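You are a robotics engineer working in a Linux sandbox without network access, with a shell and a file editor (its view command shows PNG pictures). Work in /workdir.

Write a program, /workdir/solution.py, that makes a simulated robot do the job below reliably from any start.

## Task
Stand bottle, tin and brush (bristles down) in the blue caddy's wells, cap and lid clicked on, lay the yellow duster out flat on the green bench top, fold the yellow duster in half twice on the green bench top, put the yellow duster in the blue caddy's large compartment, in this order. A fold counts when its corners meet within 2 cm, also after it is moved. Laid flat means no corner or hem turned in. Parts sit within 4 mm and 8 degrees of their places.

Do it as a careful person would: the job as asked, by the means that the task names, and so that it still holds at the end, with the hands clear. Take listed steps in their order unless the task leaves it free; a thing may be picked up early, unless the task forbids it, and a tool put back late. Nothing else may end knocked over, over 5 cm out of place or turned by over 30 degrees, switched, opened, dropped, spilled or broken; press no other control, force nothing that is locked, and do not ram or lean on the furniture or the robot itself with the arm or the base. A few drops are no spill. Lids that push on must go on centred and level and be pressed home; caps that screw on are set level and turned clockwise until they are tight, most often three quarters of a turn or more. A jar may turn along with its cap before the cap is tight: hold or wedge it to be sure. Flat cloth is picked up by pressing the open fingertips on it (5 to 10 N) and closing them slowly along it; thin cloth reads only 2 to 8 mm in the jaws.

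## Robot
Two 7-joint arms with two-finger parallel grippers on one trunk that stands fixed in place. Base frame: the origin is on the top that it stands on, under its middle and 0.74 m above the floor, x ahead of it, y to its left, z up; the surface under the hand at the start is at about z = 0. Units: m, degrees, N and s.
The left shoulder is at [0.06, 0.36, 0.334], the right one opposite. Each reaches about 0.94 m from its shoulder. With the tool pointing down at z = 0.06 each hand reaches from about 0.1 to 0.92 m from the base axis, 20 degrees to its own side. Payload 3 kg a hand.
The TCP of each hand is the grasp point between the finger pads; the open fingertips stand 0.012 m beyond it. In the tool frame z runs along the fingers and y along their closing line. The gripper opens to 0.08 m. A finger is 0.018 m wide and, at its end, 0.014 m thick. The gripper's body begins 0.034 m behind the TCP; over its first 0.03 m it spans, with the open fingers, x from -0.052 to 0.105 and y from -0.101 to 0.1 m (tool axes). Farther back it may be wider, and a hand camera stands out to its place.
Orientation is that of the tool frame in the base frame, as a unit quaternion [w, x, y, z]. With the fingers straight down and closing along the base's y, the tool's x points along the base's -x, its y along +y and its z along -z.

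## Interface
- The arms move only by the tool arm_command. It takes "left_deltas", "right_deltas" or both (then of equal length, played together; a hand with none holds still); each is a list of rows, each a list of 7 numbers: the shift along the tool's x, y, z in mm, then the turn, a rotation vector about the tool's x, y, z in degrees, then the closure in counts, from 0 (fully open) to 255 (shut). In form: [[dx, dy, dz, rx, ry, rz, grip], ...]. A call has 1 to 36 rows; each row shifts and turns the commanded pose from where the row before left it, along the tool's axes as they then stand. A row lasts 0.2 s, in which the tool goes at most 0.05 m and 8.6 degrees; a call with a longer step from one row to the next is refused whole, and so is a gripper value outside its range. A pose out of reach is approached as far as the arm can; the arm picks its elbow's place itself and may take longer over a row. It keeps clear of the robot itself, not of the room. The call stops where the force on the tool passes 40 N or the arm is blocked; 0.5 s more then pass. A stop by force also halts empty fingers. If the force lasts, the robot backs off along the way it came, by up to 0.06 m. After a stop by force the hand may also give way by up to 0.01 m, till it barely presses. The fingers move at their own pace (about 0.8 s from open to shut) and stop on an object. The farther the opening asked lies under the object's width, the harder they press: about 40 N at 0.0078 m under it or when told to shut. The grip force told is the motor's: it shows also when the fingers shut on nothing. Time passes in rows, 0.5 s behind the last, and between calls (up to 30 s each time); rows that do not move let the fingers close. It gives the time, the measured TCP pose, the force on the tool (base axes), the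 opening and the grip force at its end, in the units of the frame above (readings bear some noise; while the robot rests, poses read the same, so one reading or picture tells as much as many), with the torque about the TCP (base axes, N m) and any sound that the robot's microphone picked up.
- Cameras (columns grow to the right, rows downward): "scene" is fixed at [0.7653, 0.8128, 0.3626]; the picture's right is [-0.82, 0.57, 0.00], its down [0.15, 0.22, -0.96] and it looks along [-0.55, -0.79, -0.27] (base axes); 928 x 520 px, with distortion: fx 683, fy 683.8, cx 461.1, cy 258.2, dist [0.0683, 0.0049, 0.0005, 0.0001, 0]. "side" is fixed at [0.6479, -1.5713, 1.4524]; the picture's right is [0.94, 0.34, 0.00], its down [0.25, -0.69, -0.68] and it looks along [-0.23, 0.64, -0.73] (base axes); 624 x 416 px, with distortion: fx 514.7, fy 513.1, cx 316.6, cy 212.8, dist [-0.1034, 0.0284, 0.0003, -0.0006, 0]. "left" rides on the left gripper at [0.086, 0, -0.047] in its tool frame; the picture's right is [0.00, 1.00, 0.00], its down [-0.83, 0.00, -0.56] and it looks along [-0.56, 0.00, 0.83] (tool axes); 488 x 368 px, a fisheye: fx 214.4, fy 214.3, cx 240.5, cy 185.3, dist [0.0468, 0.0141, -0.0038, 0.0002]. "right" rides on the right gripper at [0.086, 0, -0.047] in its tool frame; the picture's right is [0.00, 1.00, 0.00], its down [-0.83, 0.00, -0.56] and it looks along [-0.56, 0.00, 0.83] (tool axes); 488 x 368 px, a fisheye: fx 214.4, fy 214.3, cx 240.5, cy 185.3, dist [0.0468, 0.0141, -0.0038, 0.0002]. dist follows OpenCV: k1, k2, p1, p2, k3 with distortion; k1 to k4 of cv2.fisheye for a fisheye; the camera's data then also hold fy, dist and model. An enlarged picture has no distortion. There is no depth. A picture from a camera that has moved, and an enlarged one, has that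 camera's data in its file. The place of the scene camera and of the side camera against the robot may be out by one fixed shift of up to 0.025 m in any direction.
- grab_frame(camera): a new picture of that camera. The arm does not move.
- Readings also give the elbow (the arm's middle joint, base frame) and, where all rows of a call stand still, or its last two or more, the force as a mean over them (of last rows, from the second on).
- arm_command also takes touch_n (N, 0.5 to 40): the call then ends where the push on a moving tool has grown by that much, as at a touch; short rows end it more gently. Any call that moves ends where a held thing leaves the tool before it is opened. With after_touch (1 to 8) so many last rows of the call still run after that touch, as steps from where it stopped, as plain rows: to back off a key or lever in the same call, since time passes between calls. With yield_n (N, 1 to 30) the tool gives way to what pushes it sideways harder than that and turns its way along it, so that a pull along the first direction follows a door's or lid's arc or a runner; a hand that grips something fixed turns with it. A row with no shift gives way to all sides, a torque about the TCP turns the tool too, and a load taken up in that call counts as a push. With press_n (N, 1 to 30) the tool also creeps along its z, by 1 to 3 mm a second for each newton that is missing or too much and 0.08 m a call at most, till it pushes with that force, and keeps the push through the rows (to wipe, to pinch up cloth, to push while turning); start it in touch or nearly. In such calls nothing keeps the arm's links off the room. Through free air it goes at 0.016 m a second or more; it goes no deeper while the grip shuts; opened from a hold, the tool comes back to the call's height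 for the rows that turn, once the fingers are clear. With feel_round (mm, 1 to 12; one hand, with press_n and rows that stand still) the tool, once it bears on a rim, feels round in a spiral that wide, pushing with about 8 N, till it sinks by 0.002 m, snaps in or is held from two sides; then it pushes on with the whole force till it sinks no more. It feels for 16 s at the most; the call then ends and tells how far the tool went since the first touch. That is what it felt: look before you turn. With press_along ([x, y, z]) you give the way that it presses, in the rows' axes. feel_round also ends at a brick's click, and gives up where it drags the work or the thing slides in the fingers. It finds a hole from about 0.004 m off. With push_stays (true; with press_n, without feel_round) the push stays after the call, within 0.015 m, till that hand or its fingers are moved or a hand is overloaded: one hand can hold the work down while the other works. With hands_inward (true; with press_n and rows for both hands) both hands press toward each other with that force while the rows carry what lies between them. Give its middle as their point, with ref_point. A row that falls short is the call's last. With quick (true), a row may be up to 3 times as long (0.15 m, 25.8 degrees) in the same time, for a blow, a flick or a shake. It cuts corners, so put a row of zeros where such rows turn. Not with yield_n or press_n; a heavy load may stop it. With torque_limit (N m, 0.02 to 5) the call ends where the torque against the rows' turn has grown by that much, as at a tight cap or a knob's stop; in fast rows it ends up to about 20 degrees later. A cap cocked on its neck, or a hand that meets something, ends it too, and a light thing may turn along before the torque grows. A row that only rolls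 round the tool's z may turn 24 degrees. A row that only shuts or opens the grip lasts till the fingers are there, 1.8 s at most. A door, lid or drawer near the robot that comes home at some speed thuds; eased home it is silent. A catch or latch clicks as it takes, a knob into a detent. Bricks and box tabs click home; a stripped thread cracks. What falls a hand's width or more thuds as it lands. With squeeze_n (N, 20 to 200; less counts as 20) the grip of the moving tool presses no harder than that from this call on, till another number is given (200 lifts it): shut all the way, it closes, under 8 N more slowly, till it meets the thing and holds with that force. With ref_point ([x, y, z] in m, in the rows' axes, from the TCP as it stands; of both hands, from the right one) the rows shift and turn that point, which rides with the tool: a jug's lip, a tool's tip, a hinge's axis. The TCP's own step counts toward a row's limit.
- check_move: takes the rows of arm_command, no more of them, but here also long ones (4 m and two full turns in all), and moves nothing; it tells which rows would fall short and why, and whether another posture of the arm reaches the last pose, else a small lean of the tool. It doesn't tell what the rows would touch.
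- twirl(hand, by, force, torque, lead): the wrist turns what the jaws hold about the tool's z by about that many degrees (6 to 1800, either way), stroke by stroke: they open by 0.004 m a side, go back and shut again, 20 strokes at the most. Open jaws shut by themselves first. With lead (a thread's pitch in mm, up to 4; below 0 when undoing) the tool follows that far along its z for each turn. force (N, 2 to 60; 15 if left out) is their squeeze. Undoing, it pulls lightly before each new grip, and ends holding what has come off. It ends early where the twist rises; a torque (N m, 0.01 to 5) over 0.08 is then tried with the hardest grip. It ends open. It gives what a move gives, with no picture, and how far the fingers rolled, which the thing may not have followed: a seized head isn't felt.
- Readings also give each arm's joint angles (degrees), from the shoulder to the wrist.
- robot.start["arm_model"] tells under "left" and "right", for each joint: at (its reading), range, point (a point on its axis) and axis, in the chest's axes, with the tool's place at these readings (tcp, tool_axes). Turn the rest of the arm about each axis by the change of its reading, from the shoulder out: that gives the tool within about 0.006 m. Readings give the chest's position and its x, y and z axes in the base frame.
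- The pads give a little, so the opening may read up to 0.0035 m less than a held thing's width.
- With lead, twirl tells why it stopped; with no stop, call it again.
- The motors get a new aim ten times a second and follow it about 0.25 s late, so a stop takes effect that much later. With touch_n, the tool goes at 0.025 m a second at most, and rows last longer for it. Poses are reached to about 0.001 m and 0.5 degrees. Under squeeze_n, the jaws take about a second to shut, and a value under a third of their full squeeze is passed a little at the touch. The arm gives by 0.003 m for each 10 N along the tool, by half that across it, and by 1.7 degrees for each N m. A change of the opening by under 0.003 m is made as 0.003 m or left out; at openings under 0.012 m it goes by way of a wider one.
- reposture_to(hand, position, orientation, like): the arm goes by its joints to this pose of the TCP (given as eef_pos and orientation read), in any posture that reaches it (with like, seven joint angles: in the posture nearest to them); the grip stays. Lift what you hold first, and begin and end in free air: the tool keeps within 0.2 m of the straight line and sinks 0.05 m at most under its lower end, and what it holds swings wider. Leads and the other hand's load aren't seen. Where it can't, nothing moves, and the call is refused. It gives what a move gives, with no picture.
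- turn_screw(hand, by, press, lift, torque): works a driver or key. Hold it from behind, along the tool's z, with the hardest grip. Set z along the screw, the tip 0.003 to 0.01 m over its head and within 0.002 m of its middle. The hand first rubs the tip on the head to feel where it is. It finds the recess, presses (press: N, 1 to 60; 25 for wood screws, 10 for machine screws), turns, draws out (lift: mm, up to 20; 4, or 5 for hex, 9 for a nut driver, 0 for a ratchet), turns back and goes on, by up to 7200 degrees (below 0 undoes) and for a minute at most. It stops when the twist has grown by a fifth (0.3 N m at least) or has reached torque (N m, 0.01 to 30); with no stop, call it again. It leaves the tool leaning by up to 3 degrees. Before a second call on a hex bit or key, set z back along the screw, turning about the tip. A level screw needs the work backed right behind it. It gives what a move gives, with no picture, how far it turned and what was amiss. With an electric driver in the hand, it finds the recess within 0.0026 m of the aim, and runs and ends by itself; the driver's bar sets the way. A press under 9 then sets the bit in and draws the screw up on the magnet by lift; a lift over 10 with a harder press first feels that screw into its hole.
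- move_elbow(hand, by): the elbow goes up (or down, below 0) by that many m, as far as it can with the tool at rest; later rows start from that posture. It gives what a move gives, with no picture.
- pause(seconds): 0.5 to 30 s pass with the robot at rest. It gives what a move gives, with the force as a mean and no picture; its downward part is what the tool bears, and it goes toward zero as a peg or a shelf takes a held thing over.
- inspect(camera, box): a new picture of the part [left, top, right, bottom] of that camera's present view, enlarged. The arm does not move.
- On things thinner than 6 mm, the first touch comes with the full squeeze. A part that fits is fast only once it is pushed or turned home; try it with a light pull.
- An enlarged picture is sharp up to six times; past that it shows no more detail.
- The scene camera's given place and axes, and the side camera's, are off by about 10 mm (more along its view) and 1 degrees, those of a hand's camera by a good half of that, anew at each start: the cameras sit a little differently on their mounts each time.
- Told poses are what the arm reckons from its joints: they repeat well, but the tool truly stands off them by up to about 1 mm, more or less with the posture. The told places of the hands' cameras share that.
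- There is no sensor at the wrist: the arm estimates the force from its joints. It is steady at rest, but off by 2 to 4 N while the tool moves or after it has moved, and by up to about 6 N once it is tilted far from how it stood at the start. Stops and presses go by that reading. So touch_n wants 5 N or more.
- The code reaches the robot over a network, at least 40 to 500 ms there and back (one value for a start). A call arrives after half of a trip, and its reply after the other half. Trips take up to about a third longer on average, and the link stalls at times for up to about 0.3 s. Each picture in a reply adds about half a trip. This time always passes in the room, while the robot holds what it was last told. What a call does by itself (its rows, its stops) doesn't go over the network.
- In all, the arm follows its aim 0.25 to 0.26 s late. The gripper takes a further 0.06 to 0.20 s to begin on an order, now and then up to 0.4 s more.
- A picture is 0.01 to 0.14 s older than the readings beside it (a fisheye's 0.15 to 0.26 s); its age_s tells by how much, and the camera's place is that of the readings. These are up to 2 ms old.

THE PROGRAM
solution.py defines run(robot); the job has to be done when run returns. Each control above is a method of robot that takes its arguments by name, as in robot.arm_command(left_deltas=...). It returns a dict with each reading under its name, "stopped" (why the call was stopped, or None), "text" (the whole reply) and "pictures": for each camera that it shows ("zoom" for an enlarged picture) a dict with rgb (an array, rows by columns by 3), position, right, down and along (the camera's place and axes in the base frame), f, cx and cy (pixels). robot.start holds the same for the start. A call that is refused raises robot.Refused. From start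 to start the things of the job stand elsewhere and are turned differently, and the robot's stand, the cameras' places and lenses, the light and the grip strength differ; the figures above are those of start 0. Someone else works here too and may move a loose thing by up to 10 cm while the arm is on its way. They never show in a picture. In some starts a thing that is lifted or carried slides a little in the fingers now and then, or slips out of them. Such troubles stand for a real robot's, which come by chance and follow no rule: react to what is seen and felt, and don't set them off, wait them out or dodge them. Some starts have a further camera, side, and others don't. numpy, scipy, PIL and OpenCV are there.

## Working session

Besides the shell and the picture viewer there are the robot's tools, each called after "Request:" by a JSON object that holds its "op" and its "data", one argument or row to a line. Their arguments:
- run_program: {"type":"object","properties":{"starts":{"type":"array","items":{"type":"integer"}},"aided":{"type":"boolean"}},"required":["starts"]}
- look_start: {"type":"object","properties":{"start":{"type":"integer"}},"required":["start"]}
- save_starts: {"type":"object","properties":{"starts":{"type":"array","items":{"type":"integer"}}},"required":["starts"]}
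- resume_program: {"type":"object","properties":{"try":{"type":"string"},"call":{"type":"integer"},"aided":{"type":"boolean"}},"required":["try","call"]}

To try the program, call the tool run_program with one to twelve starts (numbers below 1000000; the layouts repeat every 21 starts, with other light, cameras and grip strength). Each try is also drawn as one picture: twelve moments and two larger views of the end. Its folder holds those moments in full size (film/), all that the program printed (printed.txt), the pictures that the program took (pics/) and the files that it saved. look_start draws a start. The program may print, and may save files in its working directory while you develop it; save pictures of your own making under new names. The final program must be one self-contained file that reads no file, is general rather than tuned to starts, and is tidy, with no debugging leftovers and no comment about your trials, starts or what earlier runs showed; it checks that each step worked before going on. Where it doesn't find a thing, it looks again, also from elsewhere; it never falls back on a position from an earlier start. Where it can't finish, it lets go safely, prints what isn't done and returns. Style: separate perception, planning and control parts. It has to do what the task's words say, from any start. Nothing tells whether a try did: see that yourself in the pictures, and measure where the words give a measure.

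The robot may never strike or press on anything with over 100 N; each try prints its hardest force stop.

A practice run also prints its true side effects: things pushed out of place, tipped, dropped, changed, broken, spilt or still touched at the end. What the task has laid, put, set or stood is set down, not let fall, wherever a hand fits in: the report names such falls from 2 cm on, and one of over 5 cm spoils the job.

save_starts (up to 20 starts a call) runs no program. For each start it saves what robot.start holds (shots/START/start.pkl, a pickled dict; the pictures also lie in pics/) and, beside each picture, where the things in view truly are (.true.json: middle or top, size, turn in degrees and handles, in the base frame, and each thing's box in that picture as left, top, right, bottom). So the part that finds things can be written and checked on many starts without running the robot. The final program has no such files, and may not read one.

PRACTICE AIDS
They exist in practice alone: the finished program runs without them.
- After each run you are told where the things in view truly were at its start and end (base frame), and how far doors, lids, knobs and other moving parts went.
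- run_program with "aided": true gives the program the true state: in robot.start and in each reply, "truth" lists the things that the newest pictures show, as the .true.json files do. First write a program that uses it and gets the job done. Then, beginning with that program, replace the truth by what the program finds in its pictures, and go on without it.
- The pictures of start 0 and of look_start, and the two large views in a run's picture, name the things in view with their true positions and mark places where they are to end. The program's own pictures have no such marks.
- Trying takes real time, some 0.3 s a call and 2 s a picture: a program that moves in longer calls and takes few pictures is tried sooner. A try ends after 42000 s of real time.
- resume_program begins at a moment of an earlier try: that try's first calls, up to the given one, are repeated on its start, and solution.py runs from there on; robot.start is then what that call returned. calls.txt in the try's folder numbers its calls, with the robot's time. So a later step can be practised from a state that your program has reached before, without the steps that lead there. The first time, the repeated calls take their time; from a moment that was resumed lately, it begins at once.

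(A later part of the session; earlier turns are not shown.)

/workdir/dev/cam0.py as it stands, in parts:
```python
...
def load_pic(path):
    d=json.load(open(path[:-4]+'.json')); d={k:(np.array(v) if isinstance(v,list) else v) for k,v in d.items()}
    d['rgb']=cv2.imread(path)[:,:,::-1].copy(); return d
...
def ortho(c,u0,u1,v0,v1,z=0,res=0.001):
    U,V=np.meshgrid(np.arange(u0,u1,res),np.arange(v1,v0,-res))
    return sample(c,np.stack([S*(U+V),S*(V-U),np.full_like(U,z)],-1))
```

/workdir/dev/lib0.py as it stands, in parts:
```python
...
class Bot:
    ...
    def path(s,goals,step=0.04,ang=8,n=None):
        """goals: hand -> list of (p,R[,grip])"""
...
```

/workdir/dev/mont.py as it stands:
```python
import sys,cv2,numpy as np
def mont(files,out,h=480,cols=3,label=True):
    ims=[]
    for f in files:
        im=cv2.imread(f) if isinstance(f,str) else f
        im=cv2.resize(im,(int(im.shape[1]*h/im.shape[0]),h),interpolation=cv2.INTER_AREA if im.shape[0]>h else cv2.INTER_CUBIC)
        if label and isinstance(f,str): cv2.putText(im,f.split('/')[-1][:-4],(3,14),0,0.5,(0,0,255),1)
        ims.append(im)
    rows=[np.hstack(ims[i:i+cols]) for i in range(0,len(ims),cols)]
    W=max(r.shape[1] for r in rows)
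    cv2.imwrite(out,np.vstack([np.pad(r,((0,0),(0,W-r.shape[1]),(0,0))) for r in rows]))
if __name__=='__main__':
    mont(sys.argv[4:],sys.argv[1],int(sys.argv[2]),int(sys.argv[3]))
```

```bash
cd /workdir; cut -c1-220 runs/023_start0/log.txt runs/023_start4/log.txt; python3 dev/mont.py my/a.jpg 330 6 $(ls runs/023_start0/pics/*.png | grep -v 000_)
```

```text
 t 2.3 w7 l [-0.1004  0.6194  0.3501] [-19.9   0.2  -0. ] F [-2.4, -0.6, 0.3] gap 0.08 gf 0.0 q [  4 -43 -26 151 -19  70 -74]
 t 2.3 w7 r [0.2198 0.29   0.2623] [135.   14.9   0.1] F [-2.7, 2.2, 0.2] gap 0.08 gf 0.0 q [ -4  10  62 121 -17  68 -23]
caddy t 5.6 w21 r [0.5801 0.2902 0.2624] [90.2 15.1 -0.2] F [-3.0, 1.5, -0.3] gap 0.08 gf 0.0 q [-20  22  42 104 -21  75 -15]
caddy t 8.8 w39 r [0.6338 0.2203 0.233 ] [179.6   0.1  -0.1] F [0.3, 2.0, 0.1] gap 0.08 gf 0.0 q [ -48   12   56  125  -14   49 -118]
caddy t 11.7 w52 r [0.594  0.248  0.2691] [249.9   9.9  -0.3] F [-2.6, 0.8, 1.1] gap 0.08 gf 0.1 q [ -62    0   74  131    2   39 -195]
well t 15.4 w69 r [0.6892 0.1353 0.1296] [180.2  -0.   -0.3] F [-1.4, 2.3, 0.9] gap 0.08 gf 0.2 q [ -47   21   42  132  -24   35 -122]
well t 17.8 w80 r [0.6302 0.1351 0.1298] [180.2  -0.   -0.3] F [-1.0, -1.0, 1.5] gap 0.08 gf 0.1 q [ -47   14   46  140  -20   31 -120]
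well t 20.1 w91 r [0.56   0.1347 0.1306] [179.7  -0.   -0.3] F [-2.4, 1.8, -0.7] gap 0.08 gf 0.1 q [ -47    6   53  150  -11   27 -119]
board t 26.2 w118 r [0.0602 0.25   0.1996] [179.8   0.2   0.1] F [-2.4, 2.4, -0.4] gap 0.08 gf 0.1 q [-33 -25 104 131  33  48 -86]
   * right hand out of reach, approached as far as the arm can : row 5 (row 5: the arm would meet the robot's body; short by 0.037 m and 0.0 degrees)
spray bottle t 29.7 w131 r [-0.0544  0.1632  0.1596] [179.8   0.3   0.2] F [-2.4, 1.1, 0.7] gap 0.08 gf 0.1 q [-53 -13 142 134  13  36 -56]
teal cap t 31.8 w141 r [-0.0131  0.1511  0.1504] [179.8   0.2   0.1] F [-2.1, 2.2, -0.9] gap 0.08 gf 0.2 q [-52  -8 138 142  10  32 -56]
polish tin t 34.1 w152 r [-0.0474  0.2272  0.1496] [179.8   0.2   0.1] F [-1.4, 2.5, 1.1] gap 0.08 gf 0.1 q [-58 -22 141 125  21  40 -66]
   * right hand out of reach, approached as far as the arm can : row 1 (row 1: the arm would meet the other arm; short by 0.01 m and 0.0 degrees)
red lid t 36.5 w163 r [-0.0477  0.257   0.1502] [179.8   0.3  -0. ] F [-1.0, 0.6, -0.4] gap 0.08 gf 0.1 q [-80 -21 161 120  10  40 -60]
   * right hand out of reach, approached as far as the arm can : row 1 (row 1: the arm would meet the other arm; short by 0.037 m and 0.0 degrees)
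grille brush t 38.2 w172 r [-0.0475  0.2582  0.15  ] [179.8   0.2   0.1] F [-1.1, 0.8, -0.2] gap 0.08 gf 0.2 q [-80 -22 161 120  10  40 -60]
 t 2.2 w7 l [-0.1006  0.6194  0.3496] [-20.3  -0.   -0.2] F [1.2, -0.5, 0.1] gap 0.0801 gf 0.1 q [  3 -43 -25 151 -18  70 -75]
 t 2.2 w7 r [0.2201 0.2892 0.2622] [135.1  15.    0.2] F [0.0, 0.1, 0.3] gap 0.0801 gf 0.0 q [ 33   5  24 122 -11  67 -27]
caddy t 5.1 w18 r [0.581  0.2905 0.262 ] [89.9 15.1 -0.1] F [1.7, -1.0, -1.7] gap 0.0801 gf 0.0 q [ 13  17   5 105  -8  72 -23]
caddy t 8.0 w33 r [0.6334 0.2198 0.2326] [180.1  -0.3   0.1] F [-0.3, 0.1, 0.3] gap 0.0801 gf 0.1 q [  -1    7    8  125   -1   48 -127]
caddy t 10.7 w45 r [0.5938 0.2478 0.2686] [250.1   9.9  -0.4] F [1.0, -1.8, 0.0] gap 0.0801 gf 0.0 q [  -1    0   13  131    3   39 -195]
well t 14.2 w60 r [0.6898 0.135  0.1297] [179.8  -0.   -0.5] F [0.3, 0.2, -1.5] gap 0.0801 gf 0.1 q [  -6   15    2  132   -2   33 -137]
well t 16.2 w70 r [0.6297 0.1352 0.1294] [179.8  -0.   -0.5] F [1.1, -2.7, -0.8] gap 0.0801 gf 0.1 q [  -3   10    4  141   -2   30 -132]
well t 18.2 w80 r [0.56   0.1347 0.1302] [180.3  -0.   -0.5] F [2.0, -1.9, 0.2] gap 0.0801 gf 0.2 q [   1    4    7  150   -2   27 -126]
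board t 23.6 w104 r [0.0597 0.25   0.2007] [179.9   0.1   0.3] F [-0.9, -0.6, 0.4] gap 0.0801 gf 0.1 q [ 29   8  43 132  -8  42 -57]
   * right hand out of reach, approached as far as the arm can : row 4 (row 4: the arm would meet the other arm; short by 0.009 m and 0.0 degrees)
spray bottle t 25.9 w114 r [-0.0682  0.1704  0.1628] [179.9   0.1   0.3] F [0.0, 0.2, 0.7] gap 0.0801 gf 0.0 q [ 44  16  44 131 -19  39 -33]
teal cap t 27.7 w122 r [-0.0376  0.1529  0.1501] [179.8   0.1   0.3] F [0.0, 2.0, 0.0] gap 0.0801 gf 0.1 q [ 41  12  46 138 -16  34 -36]
   * right hand out of reach, approached as far as the arm can : row 2 (row 2: the arm would meet the other arm; short by 0.035 m and 0.0 degrees)
polish tin t 29.4 w131 r [-0.0573  0.1957  0.1501] [179.9   0.1   0.1] F [0.0, -1.9, 0.4] gap 0.0801 gf 0.1 q [ 44  20  42 129 -22  38 -34]
   * right hand out of reach, approached as far as the arm can : row 1 (row 1: the arm would meet the other arm; short by 0.038 m and 0.0 degrees)
red lid t 30.8 w138 r [-0.0572  0.1958  0.1502] [179.9   0.1   0.3] F [0.0, -2.0, 0.4] gap 0.0801 gf 0.2 q [ 44  20  42 129 -22  38 -34]
   * right hand out of reach, approached as far as the arm can : row 1 (row 1: the arm would meet the other arm; short by 0.045 m and 0.0 degrees)
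grille brush t 32.2 w145 r [-0.0572  0.1958  0.1502] [179.9   0.1   0.3] F [0.0, -2.0, 0.4] gap 0.0801 gf 0.1 q [ 44  20  42 129 -22  38 -34]
```

View /workdir/my/a.jpg

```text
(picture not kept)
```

```bash
cd /workdir && ls && cat dev/lib1.py
```

```text
dev
my
pics
runs
shots
solution.py
start0
summ.py
import numpy as np, cv2, time, pickle, os
from scipy.spatial.transform import Rotation as Rot
np.set_printoptions(precision=4,suppress=True,linewidth=200)
_log=None
def print(*a):
    global _log
    if _log is None: _log=open('log.txt','w')
    _log.write(' '.join(str(x) for x in a)+'\n'); _log.flush()
S=np.sqrt(.5)
def uv(u,v,z=0): return np.array([S*(u+v),S*(v-u),z])
def touv(p): p=np.array(p,float); return np.stack([S*(p[...,0]-p[...,1]),S*(p[...,0]+p[...,1]),p[...,2]],-1)
def cnt(gap): return float(np.clip(255*(1-gap/0.08),0,255))
def qmat(q): return Rot.from_quat([q[1],q[2],q[3],q[0]]).as_matrix()
FL=np.diag([-1.,1,-1])
def ori(psi,pitch=0,roll=0):
    return Rot.from_euler('z',psi-45,degrees=True).as_matrix()@FL@Rot.from_euler('YX',[pitch,roll],degrees=True).as_matrix()
def wrap(a): return (a+180)%360-180
def dirv(a): return np.array([np.cos(np.radians(a)),np.sin(np.radians(a))])
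def ang(d): return np.degrees(np.arctan2(d[1],d[0]))
MID={'left':-50,'right':135}
KEYS=['u','v','z','psi','pitch','roll','gap']
def project(c,P):
    P=np.asarray(P,float); d=P-c['position']
    x,y,z=d@c['right'],d@c['down'],d@c['along']
    m=c.get('model')
    if m=='fisheye':
        r=np.hypot(x,y); t=np.arctan2(r,z); k=c['dist']; t2=t*t
        s=t*(1+t2*(k[0]+t2*(k[1]+t2*(k[2]+t2*k[3]))))/np.maximum(r,1e-9); x,y=x*s,y*s
    else:
        x,y=x/z,y/z
        if m=='radial':
            k=c['dist']; r2=x*x+y*y; s=1+r2*(k[0]+r2*(k[1]+r2*k[4])); x,y=x*s,y*s
    return np.stack([c['cx']+c['f']*x,c['cy']+c.get('fy',c['f'])*y],-1)
def ortho(c,u0,u1,v0,v1,z=0,res=0.001):
    U,V=np.meshgrid(np.arange(u0,u1,res),np.arange(v0,v1,res))
    q=project(c,np.stack([S*(U+V),S*(V-U),np.full_like(U,z)],-1)).astype(np.float32)
    return cv2.remap(c['rgb'],q[...,0],q[...,1],cv2.INTER_LINEAR)
def outline(c):
    im=cv2.GaussianBlur(ortho(c,0.0,0.56,-0.05,0.45,0.001).astype(np.float32),(0,0),0.8)+2
    y=np.log(im[...,0]/im[...,2])
    m=((y>0.3)&(np.log(im[...,0]/im[...,1])<0.5)).astype(np.uint8)
    cs,_=cv2.findContours(m,cv2.RETR_EXTERNAL,cv2.CHAIN_APPROX_NONE)
    return max(cs,key=cv2.contourArea)[:,0]*0.001+[0,-0.05]
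def corner_near(c,p):
    o=outline(c); n=len(o); best=None
    for i in np.where(np.linalg.norm(o-p[:2],axis=1)<0.016)[0]:
        a=o[(i+18)%n]-o[i]; b=o[(i-18)%n]-o[i]; a/=np.linalg.norm(a); b/=np.linalg.norm(b)
        t=np.degrees(np.arccos(a@b))
        if best is None or t<best[0]: best=(t,ang(a+b),o[i])
    return best
class Bot:
    """poses are (u,v,z,psi,pitch,roll,gap) in the bench frame"""
    def __init__(s,robot):
        s.r=robot; s.last=robot.start; s.t0=time.time()
        s.k=int(os.getcwd().split('start')[-1])
        if 'left_eef_pos' not in s.last: s.last=robot.pause(seconds=0.5)
        s.gap={h:(0 if s.last[h+'_grasp_force']>5 else s.last[h+'_finger_gap']) for h in MID}
        s.cams={k:v for k,v in robot.start['pictures'].items() if k in('scene','side')}
        if 'scene' not in s.cams: s.cams['scene']=pickle.load(open(f'/workdir/shots/{s.k}/start.pkl','rb'))['pictures']['scene']
    def pose(s,h):
        a=Rot.from_matrix(qmat(s.last[h+'_orientation'])@FL).as_euler('ZYX',degrees=True)
        return np.array([*touv(s.last[h+'_eef_pos']),MID[h]+wrap(a[0]+45-MID[h]),a[1],-a[2],s.gap[h]])
    def rows(s,goals,step,turn,n):
        cur={h:s.pose(h) for h in goals}; rows={h:[] for h in goals}
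        for k in range(len(next(iter(goals.values())))):
            nxt={}; m=n or 1
            for h in goals:
                g=cur[h].copy()
                for a,x in goals[h][k].items():
                    if a in KEYS: g[KEYS.index(a)]=x
                    elif a=='p': g[:len(x)]=x
                    else: g[KEYS.index(a[1:])]+=x
                d=g-cur[h]; nxt[h]=g
                m=max(m,int(np.ceil(np.linalg.norm(d[:3])/step-1e-6)),int(np.ceil(np.linalg.norm(d[3:6])/turn-1e-6)))
            for h in goals:
                for i in range(m):
                    a=cur[h]+(nxt[h]-cur[h])*i/m; b=cur[h]+(nxt[h]-cur[h])*(i+1)/m
                    Ra,Rb=ori(*a[3:6]),ori(*b[3:6])
                    rows[h].append([float(x) for x in [*(Ra.T@(uv(*b[:3])-uv(*a[:3]))*1000),*Rot.from_matrix(Ra.T@Rb).as_rotvec(degrees=True),cnt(b[6])]])
                cur[h]=nxt[h]; s.gap[h]=cur[h][6]
        return rows
    def go(s,left=None,right=None,step=0.045,turn=8.3,n=None,hold=0,**kw):
        goals={h:(g if isinstance(g,list) else [g]) for h,g in(('left',left),('right',right)) if g is not None}
        rows=s.rows(goals,step,turn,n)
        for h in rows: rows[h]+=[[0,0,0,0,0,0,rows[h][-1][6]]]*hold
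        for i in range(0,len(next(iter(rows.values()))),36):
            s.call(**{h+'_deltas':rows[h][i:i+36] for h in rows},**kw)
            if s.last['stopped']: break
        return s.last
    def call(s,**kw):
        s.last=s.r.arm_command(**kw)
        if s.last['stopped']: print('STOP',s.last['stopped'][:90])
        for k in s.last:
            if not k.startswith(('left_','right_','chest')) and k not in('t','text','stopped','truth','pictures') and 'allow a turn' not in k and 'stop' not in k: print('   *',k,':',s.last[k])
        return s.last
    def fast(s,left=None,right=None,**kw): return s.go(left,right,step=0.07,turn=17,quick=True,**kw)
    def st(s,tag='',hs=('left','right')):
        L=s.last
        for h in hs: print(tag,'t',L['t'],'w%.0f'%(time.time()-s.t0),h[0],np.round(s.pose(h)[:3],4),np.round(s.pose(h)[3:6],1),'F',L[h+'_contact_force'],'gap',L[h+'_finger_gap'],'gf',L[h+'_grasp_force'],'q',np.round(L[h+'_joint angles']).astype(int))
    def thing(s,name,r=None):
        for t in (r or s.last).get('truth',[]):
            if t['name']==name: return t
    def cloth(s,r=None,tag=''):
        t=s.thing('yellow duster',r)
        if t is None: print(tag,'no cloth'); return
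        C=touv(t['own_corners'])
        print(tag,'cloth',np.round(C,3).tolist(),{k:v for k,v in t.items() if k not in('name','own_corners','corners','box','centre')})
        return C
    def zoom(s,p,half,tag='',cam='scene'):
        c=s.cams[cam]; x,y=project(c,uv(*p)); r=half/np.linalg.norm(uv(*p)-c['position'])*c['f']
        H,W=c['rgb'].shape[:2]
        return s.cloth(s.r.inspect(camera=cam,box=[int(max(0,x-r)),int(max(0,y-r*H/W)),int(min(W,x+r)),int(min(H,y+r*H/W))]),tag)
    def viewpose(s,u,v,psi,z=0.36,pitch=20):
        return dict(p=touv(uv(u,v,z)-ori(psi,pitch)@np.array([0.086,0,-0.047])),psi=psi,pitch=pitch,roll=0,gap=0.08)
    def grab(s,h,tag=''):
        r=s.r.grab_frame(camera=h); s.cams[h]=r['pictures'][h]
        return s.cloth(r,tag)
    def pinch(s,hs,press=7,z0=0.016,jig=0.6,dg=0.005,pre=3):
        if z0: s.go(**{h:dict(z=z0) for h in hs},step=0.02)
        g0=max(s.gap[h] for h in hs); n=int(np.ceil((g0-0.01)/dg))
        rows={h+'_deltas':[[0,0,0,0,0,0,cnt(s.gap[h])]]*pre+[[jig*(-1)**i,0,0,0,0,0,cnt(g)] for i,g in enumerate(np.linspace(s.gap[h],0.01,n+1)[1:])]+[[0,0,0,0,0,0,255]] for h in hs}
        s.call(**rows,press_n=press)
        for h in hs: s.gap[h]=0
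        s.st('shut',hs)
def near(psi,want): return want+((psi-want+90)%180-90)
def tipzoom(b,h,tag=''):
    return b.cloth(b.r.inspect(camera=h,box=[150,200,330,368]),tag)
def sq(C):
    C=C[:,:2]; d=lambda i,j:np.linalg.norm(C[i]-C[j])
    print('   sides',np.round([d(0,1),d(1,2),d(2,3),d(3,0)],3),'diag',np.round([d(0,2),d(1,3)],3))
def unit(d): return d/np.linalg.norm(d)
def pinch2(b,hs,press=7,dg=0.009,z0=0.016):
    if z0: b.go(**{h:dict(z=z0) for h in hs},step=0.02)
    g0=max(b.gap[h] for h in hs); n=int(np.ceil((g0-0.015)/dg))
    rows={h+'_deltas':[[0,0,0,0,0,0,cnt(b.gap[h])]]*3+[[0.3*(-1)**i,0,0,0,0,0,cnt(g)] for i,g in enumerate(np.linspace(b.gap[h],0.015,n+1)[1:])] for h in hs}
    b.call(**rows,press_n=press); b.st('closed',hs)
    for h in hs: b.gap[h]=0.015
    b.go(**{h:dict(gap=0,dz=0.001) for h in hs},n=1); b.st('shut',hs)
def spread(C): print('   pairs',[(i,j,round(float(np.linalg.norm(C[i]-C[j]))*1000)) for i in range(4) for j in range(i)])
def chk(b,left=None,right=None):
    g=dict(b.gap); goals={h:(x if isinstance(x,list) else [x]) for h,x in(('left',left),('right',right)) if x is not None}
    rows=b.rows(goals,0.1,20,None); b.gap=g
    return b.r.check_move(**{h+'_deltas':rows[h] for h in rows})['text']
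def hzoom(b,h,p,half):
    c=b.r.grab_frame(camera=h)['pictures'][h]; x,y=project(c,uv(*p)); r=half/np.linalg.norm(uv(*p)-c['position'])*c['f']
    return b.r.inspect(camera=h,box=[int(max(0,x-r)),int(max(0,y-r)),int(min(488,x+r)),int(min(368,y+r))])
```

```bash
cd /workdir && cat dev/cam0.py dev/show.sh dev/mont.py; ls runs; ls runs/023_start0 runs/023_start0/pics; cat runs/023_start0/log.txt | head -100
```

```text
import numpy as np, cv2, json, pickle
def load_pic(path):
    d=json.load(open(path[:-4]+'.json')); d={k:(np.array(v) if isinstance(v,list) else v) for k,v in d.items()}
    d['rgb']=cv2.imread(path)[:,:,::-1].copy(); return d
def project(c,P):
    P=np.asarray(P,float); d=P-c['position']
    x,y,z=d@c['right'],d@c['down'],d@c['along']
    m=c.get('model')
    if m=='fisheye':
        r=np.hypot(x,y); t=np.arctan2(r,z); k=c['dist']; t2=t*t
        s=t*(1+t2*(k[0]+t2*(k[1]+t2*(k[2]+t2*k[3]))))/np.maximum(r,1e-9); x,y=x*s,y*s
    else:
        x,y=x/z,y/z
        if m=='radial':
            k=c['dist']; r2=x*x+y*y; s=1+r2*(k[0]+r2*(k[1]+r2*k[4]))
            x,y=x*s+2*k[2]*x*y+k[3]*(r2+2*x*x),y*s+k[2]*(r2+2*y*y)+2*k[3]*x*y
    return np.stack([c['cx']+c['f']*x,c['cy']+c.get('fy',c['f'])*y],-1)
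def sample(c,P):
    q=project(c,P).astype(np.float32)
    return cv2.remap(c['rgb'],q[...,0],q[...,1],cv2.INTER_LINEAR)
S=np.sqrt(.5)
def ortho(c,u0,u1,v0,v1,z=0,res=0.001):
    U,V=np.meshgrid(np.arange(u0,u1,res),np.arange(v1,v0,-res))
    return sample(c,np.stack([S*(U+V),S*(V-U),np.full_like(U,z)],-1))
#!/bin/bash
# usage: show.sh height cols  (shows the newest run number)
n=$(ls runs | cut -d_ -f1 | sort -n | tail -1)
F=""
for d in runs/${n}_*; do echo $d; cut -c1-230 $d/log.txt; tail -5 $d/printed.txt; F="$F $(ls $d/pics/*.png | grep -v 000_)"; done
python3 dev/mont.py my/a.jpg ${1:-300} ${2:-4} $F
import sys,cv2,numpy as np
def mont(files,out,h=480,cols=3,label=True):
    ims=[]
    for f in files:
        im=cv2.imread(f) if isinstance(f,str) else f
        im=cv2.resize(im,(int(im.shape[1]*h/im.shape[0]),h),interpolation=cv2.INTER_AREA if im.shape[0]>h else cv2.INTER_CUBIC)
        if label and isinstance(f,str): cv2.putText(im,f.split('/')[-1][:-4],(3,14),0,0.5,(0,0,255),1)
        ims.append(im)
    rows=[np.hstack(ims[i:i+cols]) for i in range(0,len(ims),cols)]
    W=max(r.shape[1] for r in rows)
    cv2.imwrite(out,np.vstack([np.pad(r,((0,0),(0,W-r.shape[1]),(0,0))) for r in rows]))
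if __name__=='__main__':
    mont(sys.argv[4:],sys.argv[1],int(sys.argv[2]),int(sys.argv[3]))
003_start0
004_start0
005_start0
005_start1
005_start2
005_start3
006_start2
007_start1
007_start7
008_start1
008_start7
009_start1
009_start7
010_start1
010_start7
011_start1
012_start1
013_start1
014_start1
015_start1
016_start1
017_start1
018_start1
019_start1
020_start1
021_start1
022_start1
023_start0
023_start4
runs/023_start0:
calls.txt
film
film.png
log.txt
pics
printed.txt
solution.py

runs/023_start0/pics:
000_left.json
000_left.png
000_right.json
000_right.png
000_scene.json
000_scene.png
000_side.json
000_side.png
002_right.json
002_right.png
003_zoom.json
003_zoom.png
006_right.json
006_right.png
007_zoom.json
007_zoom.png
009_right.json
009_right.png
010_zoom.json
010_zoom.png
013_right.json
013_right.png
014_zoom.json
014_zoom.png
016_right.json
016_right.png
017_zoom.json
017_zoom.png
020_right.json
020_right.png
021_zoom.json
021_zoom.png
023_right.json
023_right.png
024_zoom.json
024_zoom.png
027_right.json
027_right.png
028_zoom.json
028_zoom.png
030_right.json
030_right.png
031_zoom.json
031_zoom.png
034_right.json
034_right.png
035_zoom.json
035_zoom.png
037_right.json
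037_right.png
038_zoom.json
038_zoom.png
040_right.json
040_right.png
041_zoom.json
041_zoom.png
044_right.json
044_right.png
045_zoom.json
045_zoom.png
047_right.json
047_right.png
048_zoom.json
048_zoom.png
 t 2.3 w7 l [-0.1004  0.6194  0.3501] [-19.9   0.2  -0. ] F [-2.4, -0.6, 0.3] gap 0.08 gf 0.0 q [  4 -43 -26 151 -19  70 -74]
 t 2.3 w7 r [0.2198 0.29   0.2623] [135.   14.9   0.1] F [-2.7, 2.2, 0.2] gap 0.08 gf 0.0 q [ -4  10  62 121 -17  68 -23]
caddy t 5.6 w21 r [0.5801 0.2902 0.2624] [90.2 15.1 -0.2] F [-3.0, 1.5, -0.3] gap 0.08 gf 0.0 q [-20  22  42 104 -21  75 -15]
caddy t 8.8 w39 r [0.6338 0.2203 0.233 ] [179.6   0.1  -0.1] F [0.3, 2.0, 0.1] gap 0.08 gf 0.0 q [ -48   12   56  125  -14   49 -118]
caddy t 11.7 w52 r [0.594  0.248  0.2691] [249.9   9.9  -0.3] F [-2.6, 0.8, 1.1] gap 0.08 gf 0.1 q [ -62    0   74  131    2   39 -195]
well t 15.4 w69 r [0.6892 0.1353 0.1296] [180.2  -0.   -0.3] F [-1.4, 2.3, 0.9] gap 0.08 gf 0.2 q [ -47   21   42  132  -24   35 -122]
well t 17.8 w80 r [0.6302 0.1351 0.1298] [180.2  -0.   -0.3] F [-1.0, -1.0, 1.5] gap 0.08 gf 0.1 q [ -47   14   46  140  -20   31 -120]
well t 20.1 w91 r [0.56   0.1347 0.1306] [179.7  -0.   -0.3] F [-2.4, 1.8, -0.7] gap 0.08 gf 0.1 q [ -47    6   53  150  -11   27 -119]
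board t 26.2 w118 r [0.0602 0.25   0.1996] [179.8   0.2   0.1] F [-2.4, 2.4, -0.4] gap 0.08 gf 0.1 q [-33 -25 104 131  33  48 -86]
   * right hand out of reach, approached as far as the arm can : row 5 (row 5: the arm would meet the robot's body; short by 0.037 m and 0.0 degrees)
spray bottle t 29.7 w131 r [-0.0544  0.1632  0.1596] [179.8   0.3   0.2] F [-2.4, 1.1, 0.7] gap 0.08 gf 0.1 q [-53 -13 142 134  13  36 -56]
teal cap t 31.8 w141 r [-0.0131  0.1511  0.1504] [179.8   0.2   0.1] F [-2.1, 2.2, -0.9] gap 0.08 gf 0.2 q [-52  -8 138 142  10  32 -56]
polish tin t 34.1 w152 r [-0.0474  0.2272  0.1496] [179.8   0.2   0.1] F [-1.4, 2.5, 1.1] gap 0.08 gf 0.1 q [-58 -22 141 125  21  40 -66]
   * right hand out of reach, approached as far as the arm can : row 1 (row 1: the arm would meet the other arm; short by 0.01 m and 0.0 degrees)
red lid t 36.5 w163 r [-0.0477  0.257   0.1502] [179.8   0.3  -0. ] F [-1.0, 0.6, -0.4] gap 0.08 gf 0.1 q [-80 -21 161 120  10  40 -60]
   * right hand out of reach, approached as far as the arm can : row 1 (row 1: the arm would meet the other arm; short by 0.037 m and 0.0 degrees)
grille brush t 38.2 w172 r [-0.0475  0.2582  0.15  ] [179.8   0.2   0.1] F [-1.1, 0.8, -0.2] gap 0.08 gf 0.2 q [-80 -22 161 120  10  40 -60]
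```

View /workdir/start0/pics/000_scene.png

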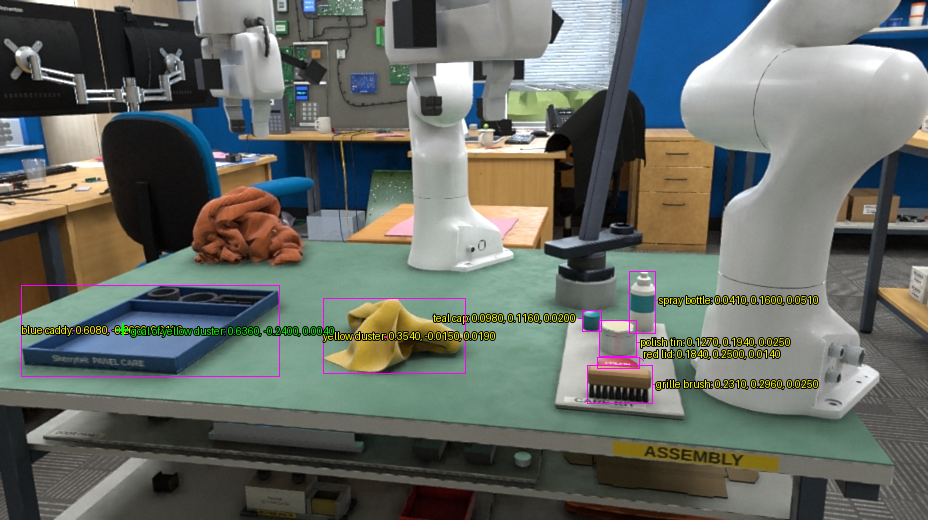

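```bash
cd /workdir && cat runs/023_start0/solution.py | tail -40; cat shots/0/pics/000_scene.true.json | head -c 5000; echo; cat runs/023_start0/pics/010_zoom.json; cat runs/023_start0/pics/009_right.json
```

```text
def near(psi,want): return want+((psi-want+90)%180-90)
def tipzoom(b,h,tag=''):
    return b.cloth(b.r.inspect(camera=h,box=[150,200,330,368]),tag)
def sq(C):
    C=C[:,:2]; d=lambda i,j:np.linalg.norm(C[i]-C[j])
    print('   sides',np.round([d(0,1),d(1,2),d(2,3),d(3,0)],3),'diag',np.round([d(0,2),d(1,3)],3))
def unit(d): return d/np.linalg.norm(d)
def pinch2(b,hs,press=7,dg=0.009,z0=0.016):
    if z0: b.go(**{h:dict(z=z0) for h in hs},step=0.02)
    g0=max(b.gap[h] for h in hs); n=int(np.ceil((g0-0.015)/dg))
    rows={h+'_deltas':[[0,0,0,0,0,0,cnt(b.gap[h])]]*3+[[0.3*(-1)**i,0,0,0,0,0,cnt(g)] for i,g in enumerate(np.linspace(b.gap[h],0.015,n+1)[1:])] for h in hs}
    b.call(**rows,press_n=press); b.st('closed',hs)
    for h in hs: b.gap[h]=0.015
    b.go(**{h:dict(gap=0,dz=0.001) for h in hs},n=1); b.st('shut',hs)
def spread(C): print('   pairs',[(i,j,round(float(np.linalg.norm(C[i]-C[j]))*1000)) for i in range(4) for j in range(i)])
def chk(b,left=None,right=None):
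    g=dict(b.gap); goals={h:(x if isinstance(x,list) else [x]) for h,x in(('left',left),('right',right)) if x is not None}
    rows=b.rows(goals,0.1,20,None); b.gap=g
    return b.r.check_move(**{h+'_deltas':rows[h] for h in rows})['text']
def hzoom(b,h,p,half):
    c=b.r.grab_frame(camera=h)['pictures'][h]; x,y=project(c,uv(*p)); r=half/np.linalg.norm(uv(*p)-c['position'])*c['f']
    return b.r.inspect(camera=h,box=[int(max(0,x-r)),int(max(0,y-r)),int(min(488,x+r)),int(min(368,y+r))])
def run(robot):
    b=Bot(robot); T={t['name']:t for t in robot.start['truth']}
    b.fast(left=dict(p=[-0.1,0.62,0.35],psi=-20),right=b.viewpose(0.27,0.24,135,z=0.33,pitch=15),hold=2); b.st()
    hzoom(b,'right',[0.26,0.24,0.0],0.17)
    for psi,pitch,z,u,v in((90,15,0.33,0.58,0.22),(180,0,0.28,0.72,0.22),(250,10,0.33,0.62,0.32)):
        b.fast(right=b.viewpose(u,v,psi,z=z,pitch=pitch),hold=2); b.st('caddy',['right'])
        hzoom(b,'right',[0.62,0.135,0.02],0.12)
    for u in (0.69,0.63,0.56):
        b.go(right=dict(p=[u,0.135,0.13],psi=180,pitch=0),hold=2); b.st('well',['right'])
        hzoom(b,'right',[u,0.135,0.02],0.05)
    b.fast(right=b.viewpose(0.33,0.24,180,z=0.33,pitch=20),hold=2)
    hzoom(b,'right',[0.26,0.24,0.0],0.17)
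    b.go(right=dict(p=[0.06,0.25,0.2],psi=180,pitch=0),hold=2); b.st('board',['right'])
    hzoom(b,'right',[-0.03,0.25,0.02],0.17)
    for n in ('spray bottle','teal cap','polish tin','red lid','grille brush'):
        p=touv(T[n]['centre'])
        b.go(right=dict(p=[p[0],p[1],0.15]),hold=2); b.st(n,['right'])
        hzoom(b,'right',p,0.06)
{"time_s": 0.0, "things": [{"name": "spray bottle", "centre": [0.041, 0.16, 0.051], "size": [0.034, 0.034, 0.086], "yaw": 134.0, "tilt": 0, "foot_top_z": [0.008, 0.094], "box": [629, 271, 655, 333]}, {"name": "polish tin", "centre": [0.127, 0.194, 0.025], "size": [0.048, 0.048, 0.034], "yaw": 134.0, "tilt": 0, "foot_top_z": [0.008, 0.042], "box": [599, 320, 636, 356]}, {"name": "grille brush", "centre": [0.231, 0.296, 0.025], "size": [0.07, 0.022, 0.034], "yaw": 134.0, "tilt": 0, "foot_top_z": [0.008, 0.042], "box": [587, 365, 652, 403]}, {"name": "teal cap", "centre": [0.098, 0.116, 0.02], "size": [0.026, 0.026, 0.023], "yaw": 134.0, "tilt": 0, "foot_top_z": [0.008, 0.031], "box": [582, 310, 601, 331]}, {"name": "red lid", "centre": [0.184, 0.25, 0.014], "size": [0.05, 0.05, 0.013], "yaw": 134.0, "tilt": 0, "foot_top_z": [0.008, 0.021], "box": [597, 357, 639, 368]}, {"name": "yellow duster", "centre": [0.354, -0.015, 0.019], "corners": [[0.46, -0.025, 0.001], [0.408, 0.07, 0.016], [0.282, 0.056, 0.015], [0.332, -0.123, 0.001]], "top_z": 0.068, "own_corners": [[0.332, -0.123, 0.001], [0.287, -0.022, 0.001], [0.302, -0.011, 0.013], [0.46, -0.025, 0.001]], "lies_open": 0.25, "box": [323, 298, 465, 373]}, {"name": "green bench top", "top": [0.248, -0.177, 0.0], "size": [1.19, 0.79], "yaw": 135.0}, {"name": "blue caddy's large compartment", "top": [0.636, -0.24, 0.004], "size": [0.208, 0.198], "yaw": 135.0}, {"name": "blue caddy", "centre":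 [0.608, -0.269, 0.013], "size": [0.22, 0.29, 0.026], "yaw": 135.0, "tilt": 0, "foot_top_z": [0.0, 0.026], "box": [21, 285, 279, 376]}]}
{"position": [0.6643, -0.353, 0.2807], "right": [-0.7131, -0.7011, 0.0017], "down": [-0.5807, 0.5919, 0.5591], "along": [-0.393, 0.3976, -0.8291], "f": 448.0, "cx": 55.8, "cy": 389.3, "age_s": 0.18}{"position": [0.6643, -0.3531, 0.2807], "right": [-0.7129, -0.7013, 0.0017], "down": [-0.5808, 0.5917, 0.5591], "along": [-0.3931, 0.3976, -0.829], "f": 214.4, "cx": 240.5, "cy": 185.3, "fy": 214.3, "dist": [0.0468, 0.0141, -0.0038, 0.0002], "model": "fisheye", "age_s": 0.188}
```

```bash
cd /workdir && cat > dev/a1.py <<'E'
import sys; sys.path.insert(0,'dev')
from cam0 import *
from mont import mont
ims=[]
for k in (0,4):
  for n in ('007_zoom','010_zoom','014_zoom'):
    c=load_pic(f'runs/023_start{k}/pics/{n}.png')
    im=ortho(c,0.49,0.75,0.08,0.21,0.026,0.0004)[:,:,::-1].copy()
    for u in np.arange(0.5,0.75,0.02):
        x=int((u-0.49)/0.0004); cv2.line(im,(x,0),(x,6),(0,0,255)); cv2.putText(im,'%.2f'%u,(x-12,18),0,0.35,(0,0,255))
    for v in np.arange(0.1,0.2,0.02):
        y=int((0.21-v)/0.0004); cv2.line(im,(0,y),(6,y),(0,0,255)); cv2.putText(im,'%.2f'%v,(8,y+4),0,0.35,(0,0,255))
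    ims.append(im)
ims=[ims[i] for i in (0,3,1,4,2,5)]
mont(ims,'my/a.jpg',325,2)
E
python3 dev/a1.py; python3 dev/mont.py my/b.jpg 400 3 runs/023_start0/pics/0{17,21,24}_zoom.png runs/023_start4/pics/0{17,21,24}_zoom.png
```

```text
(no output)
```

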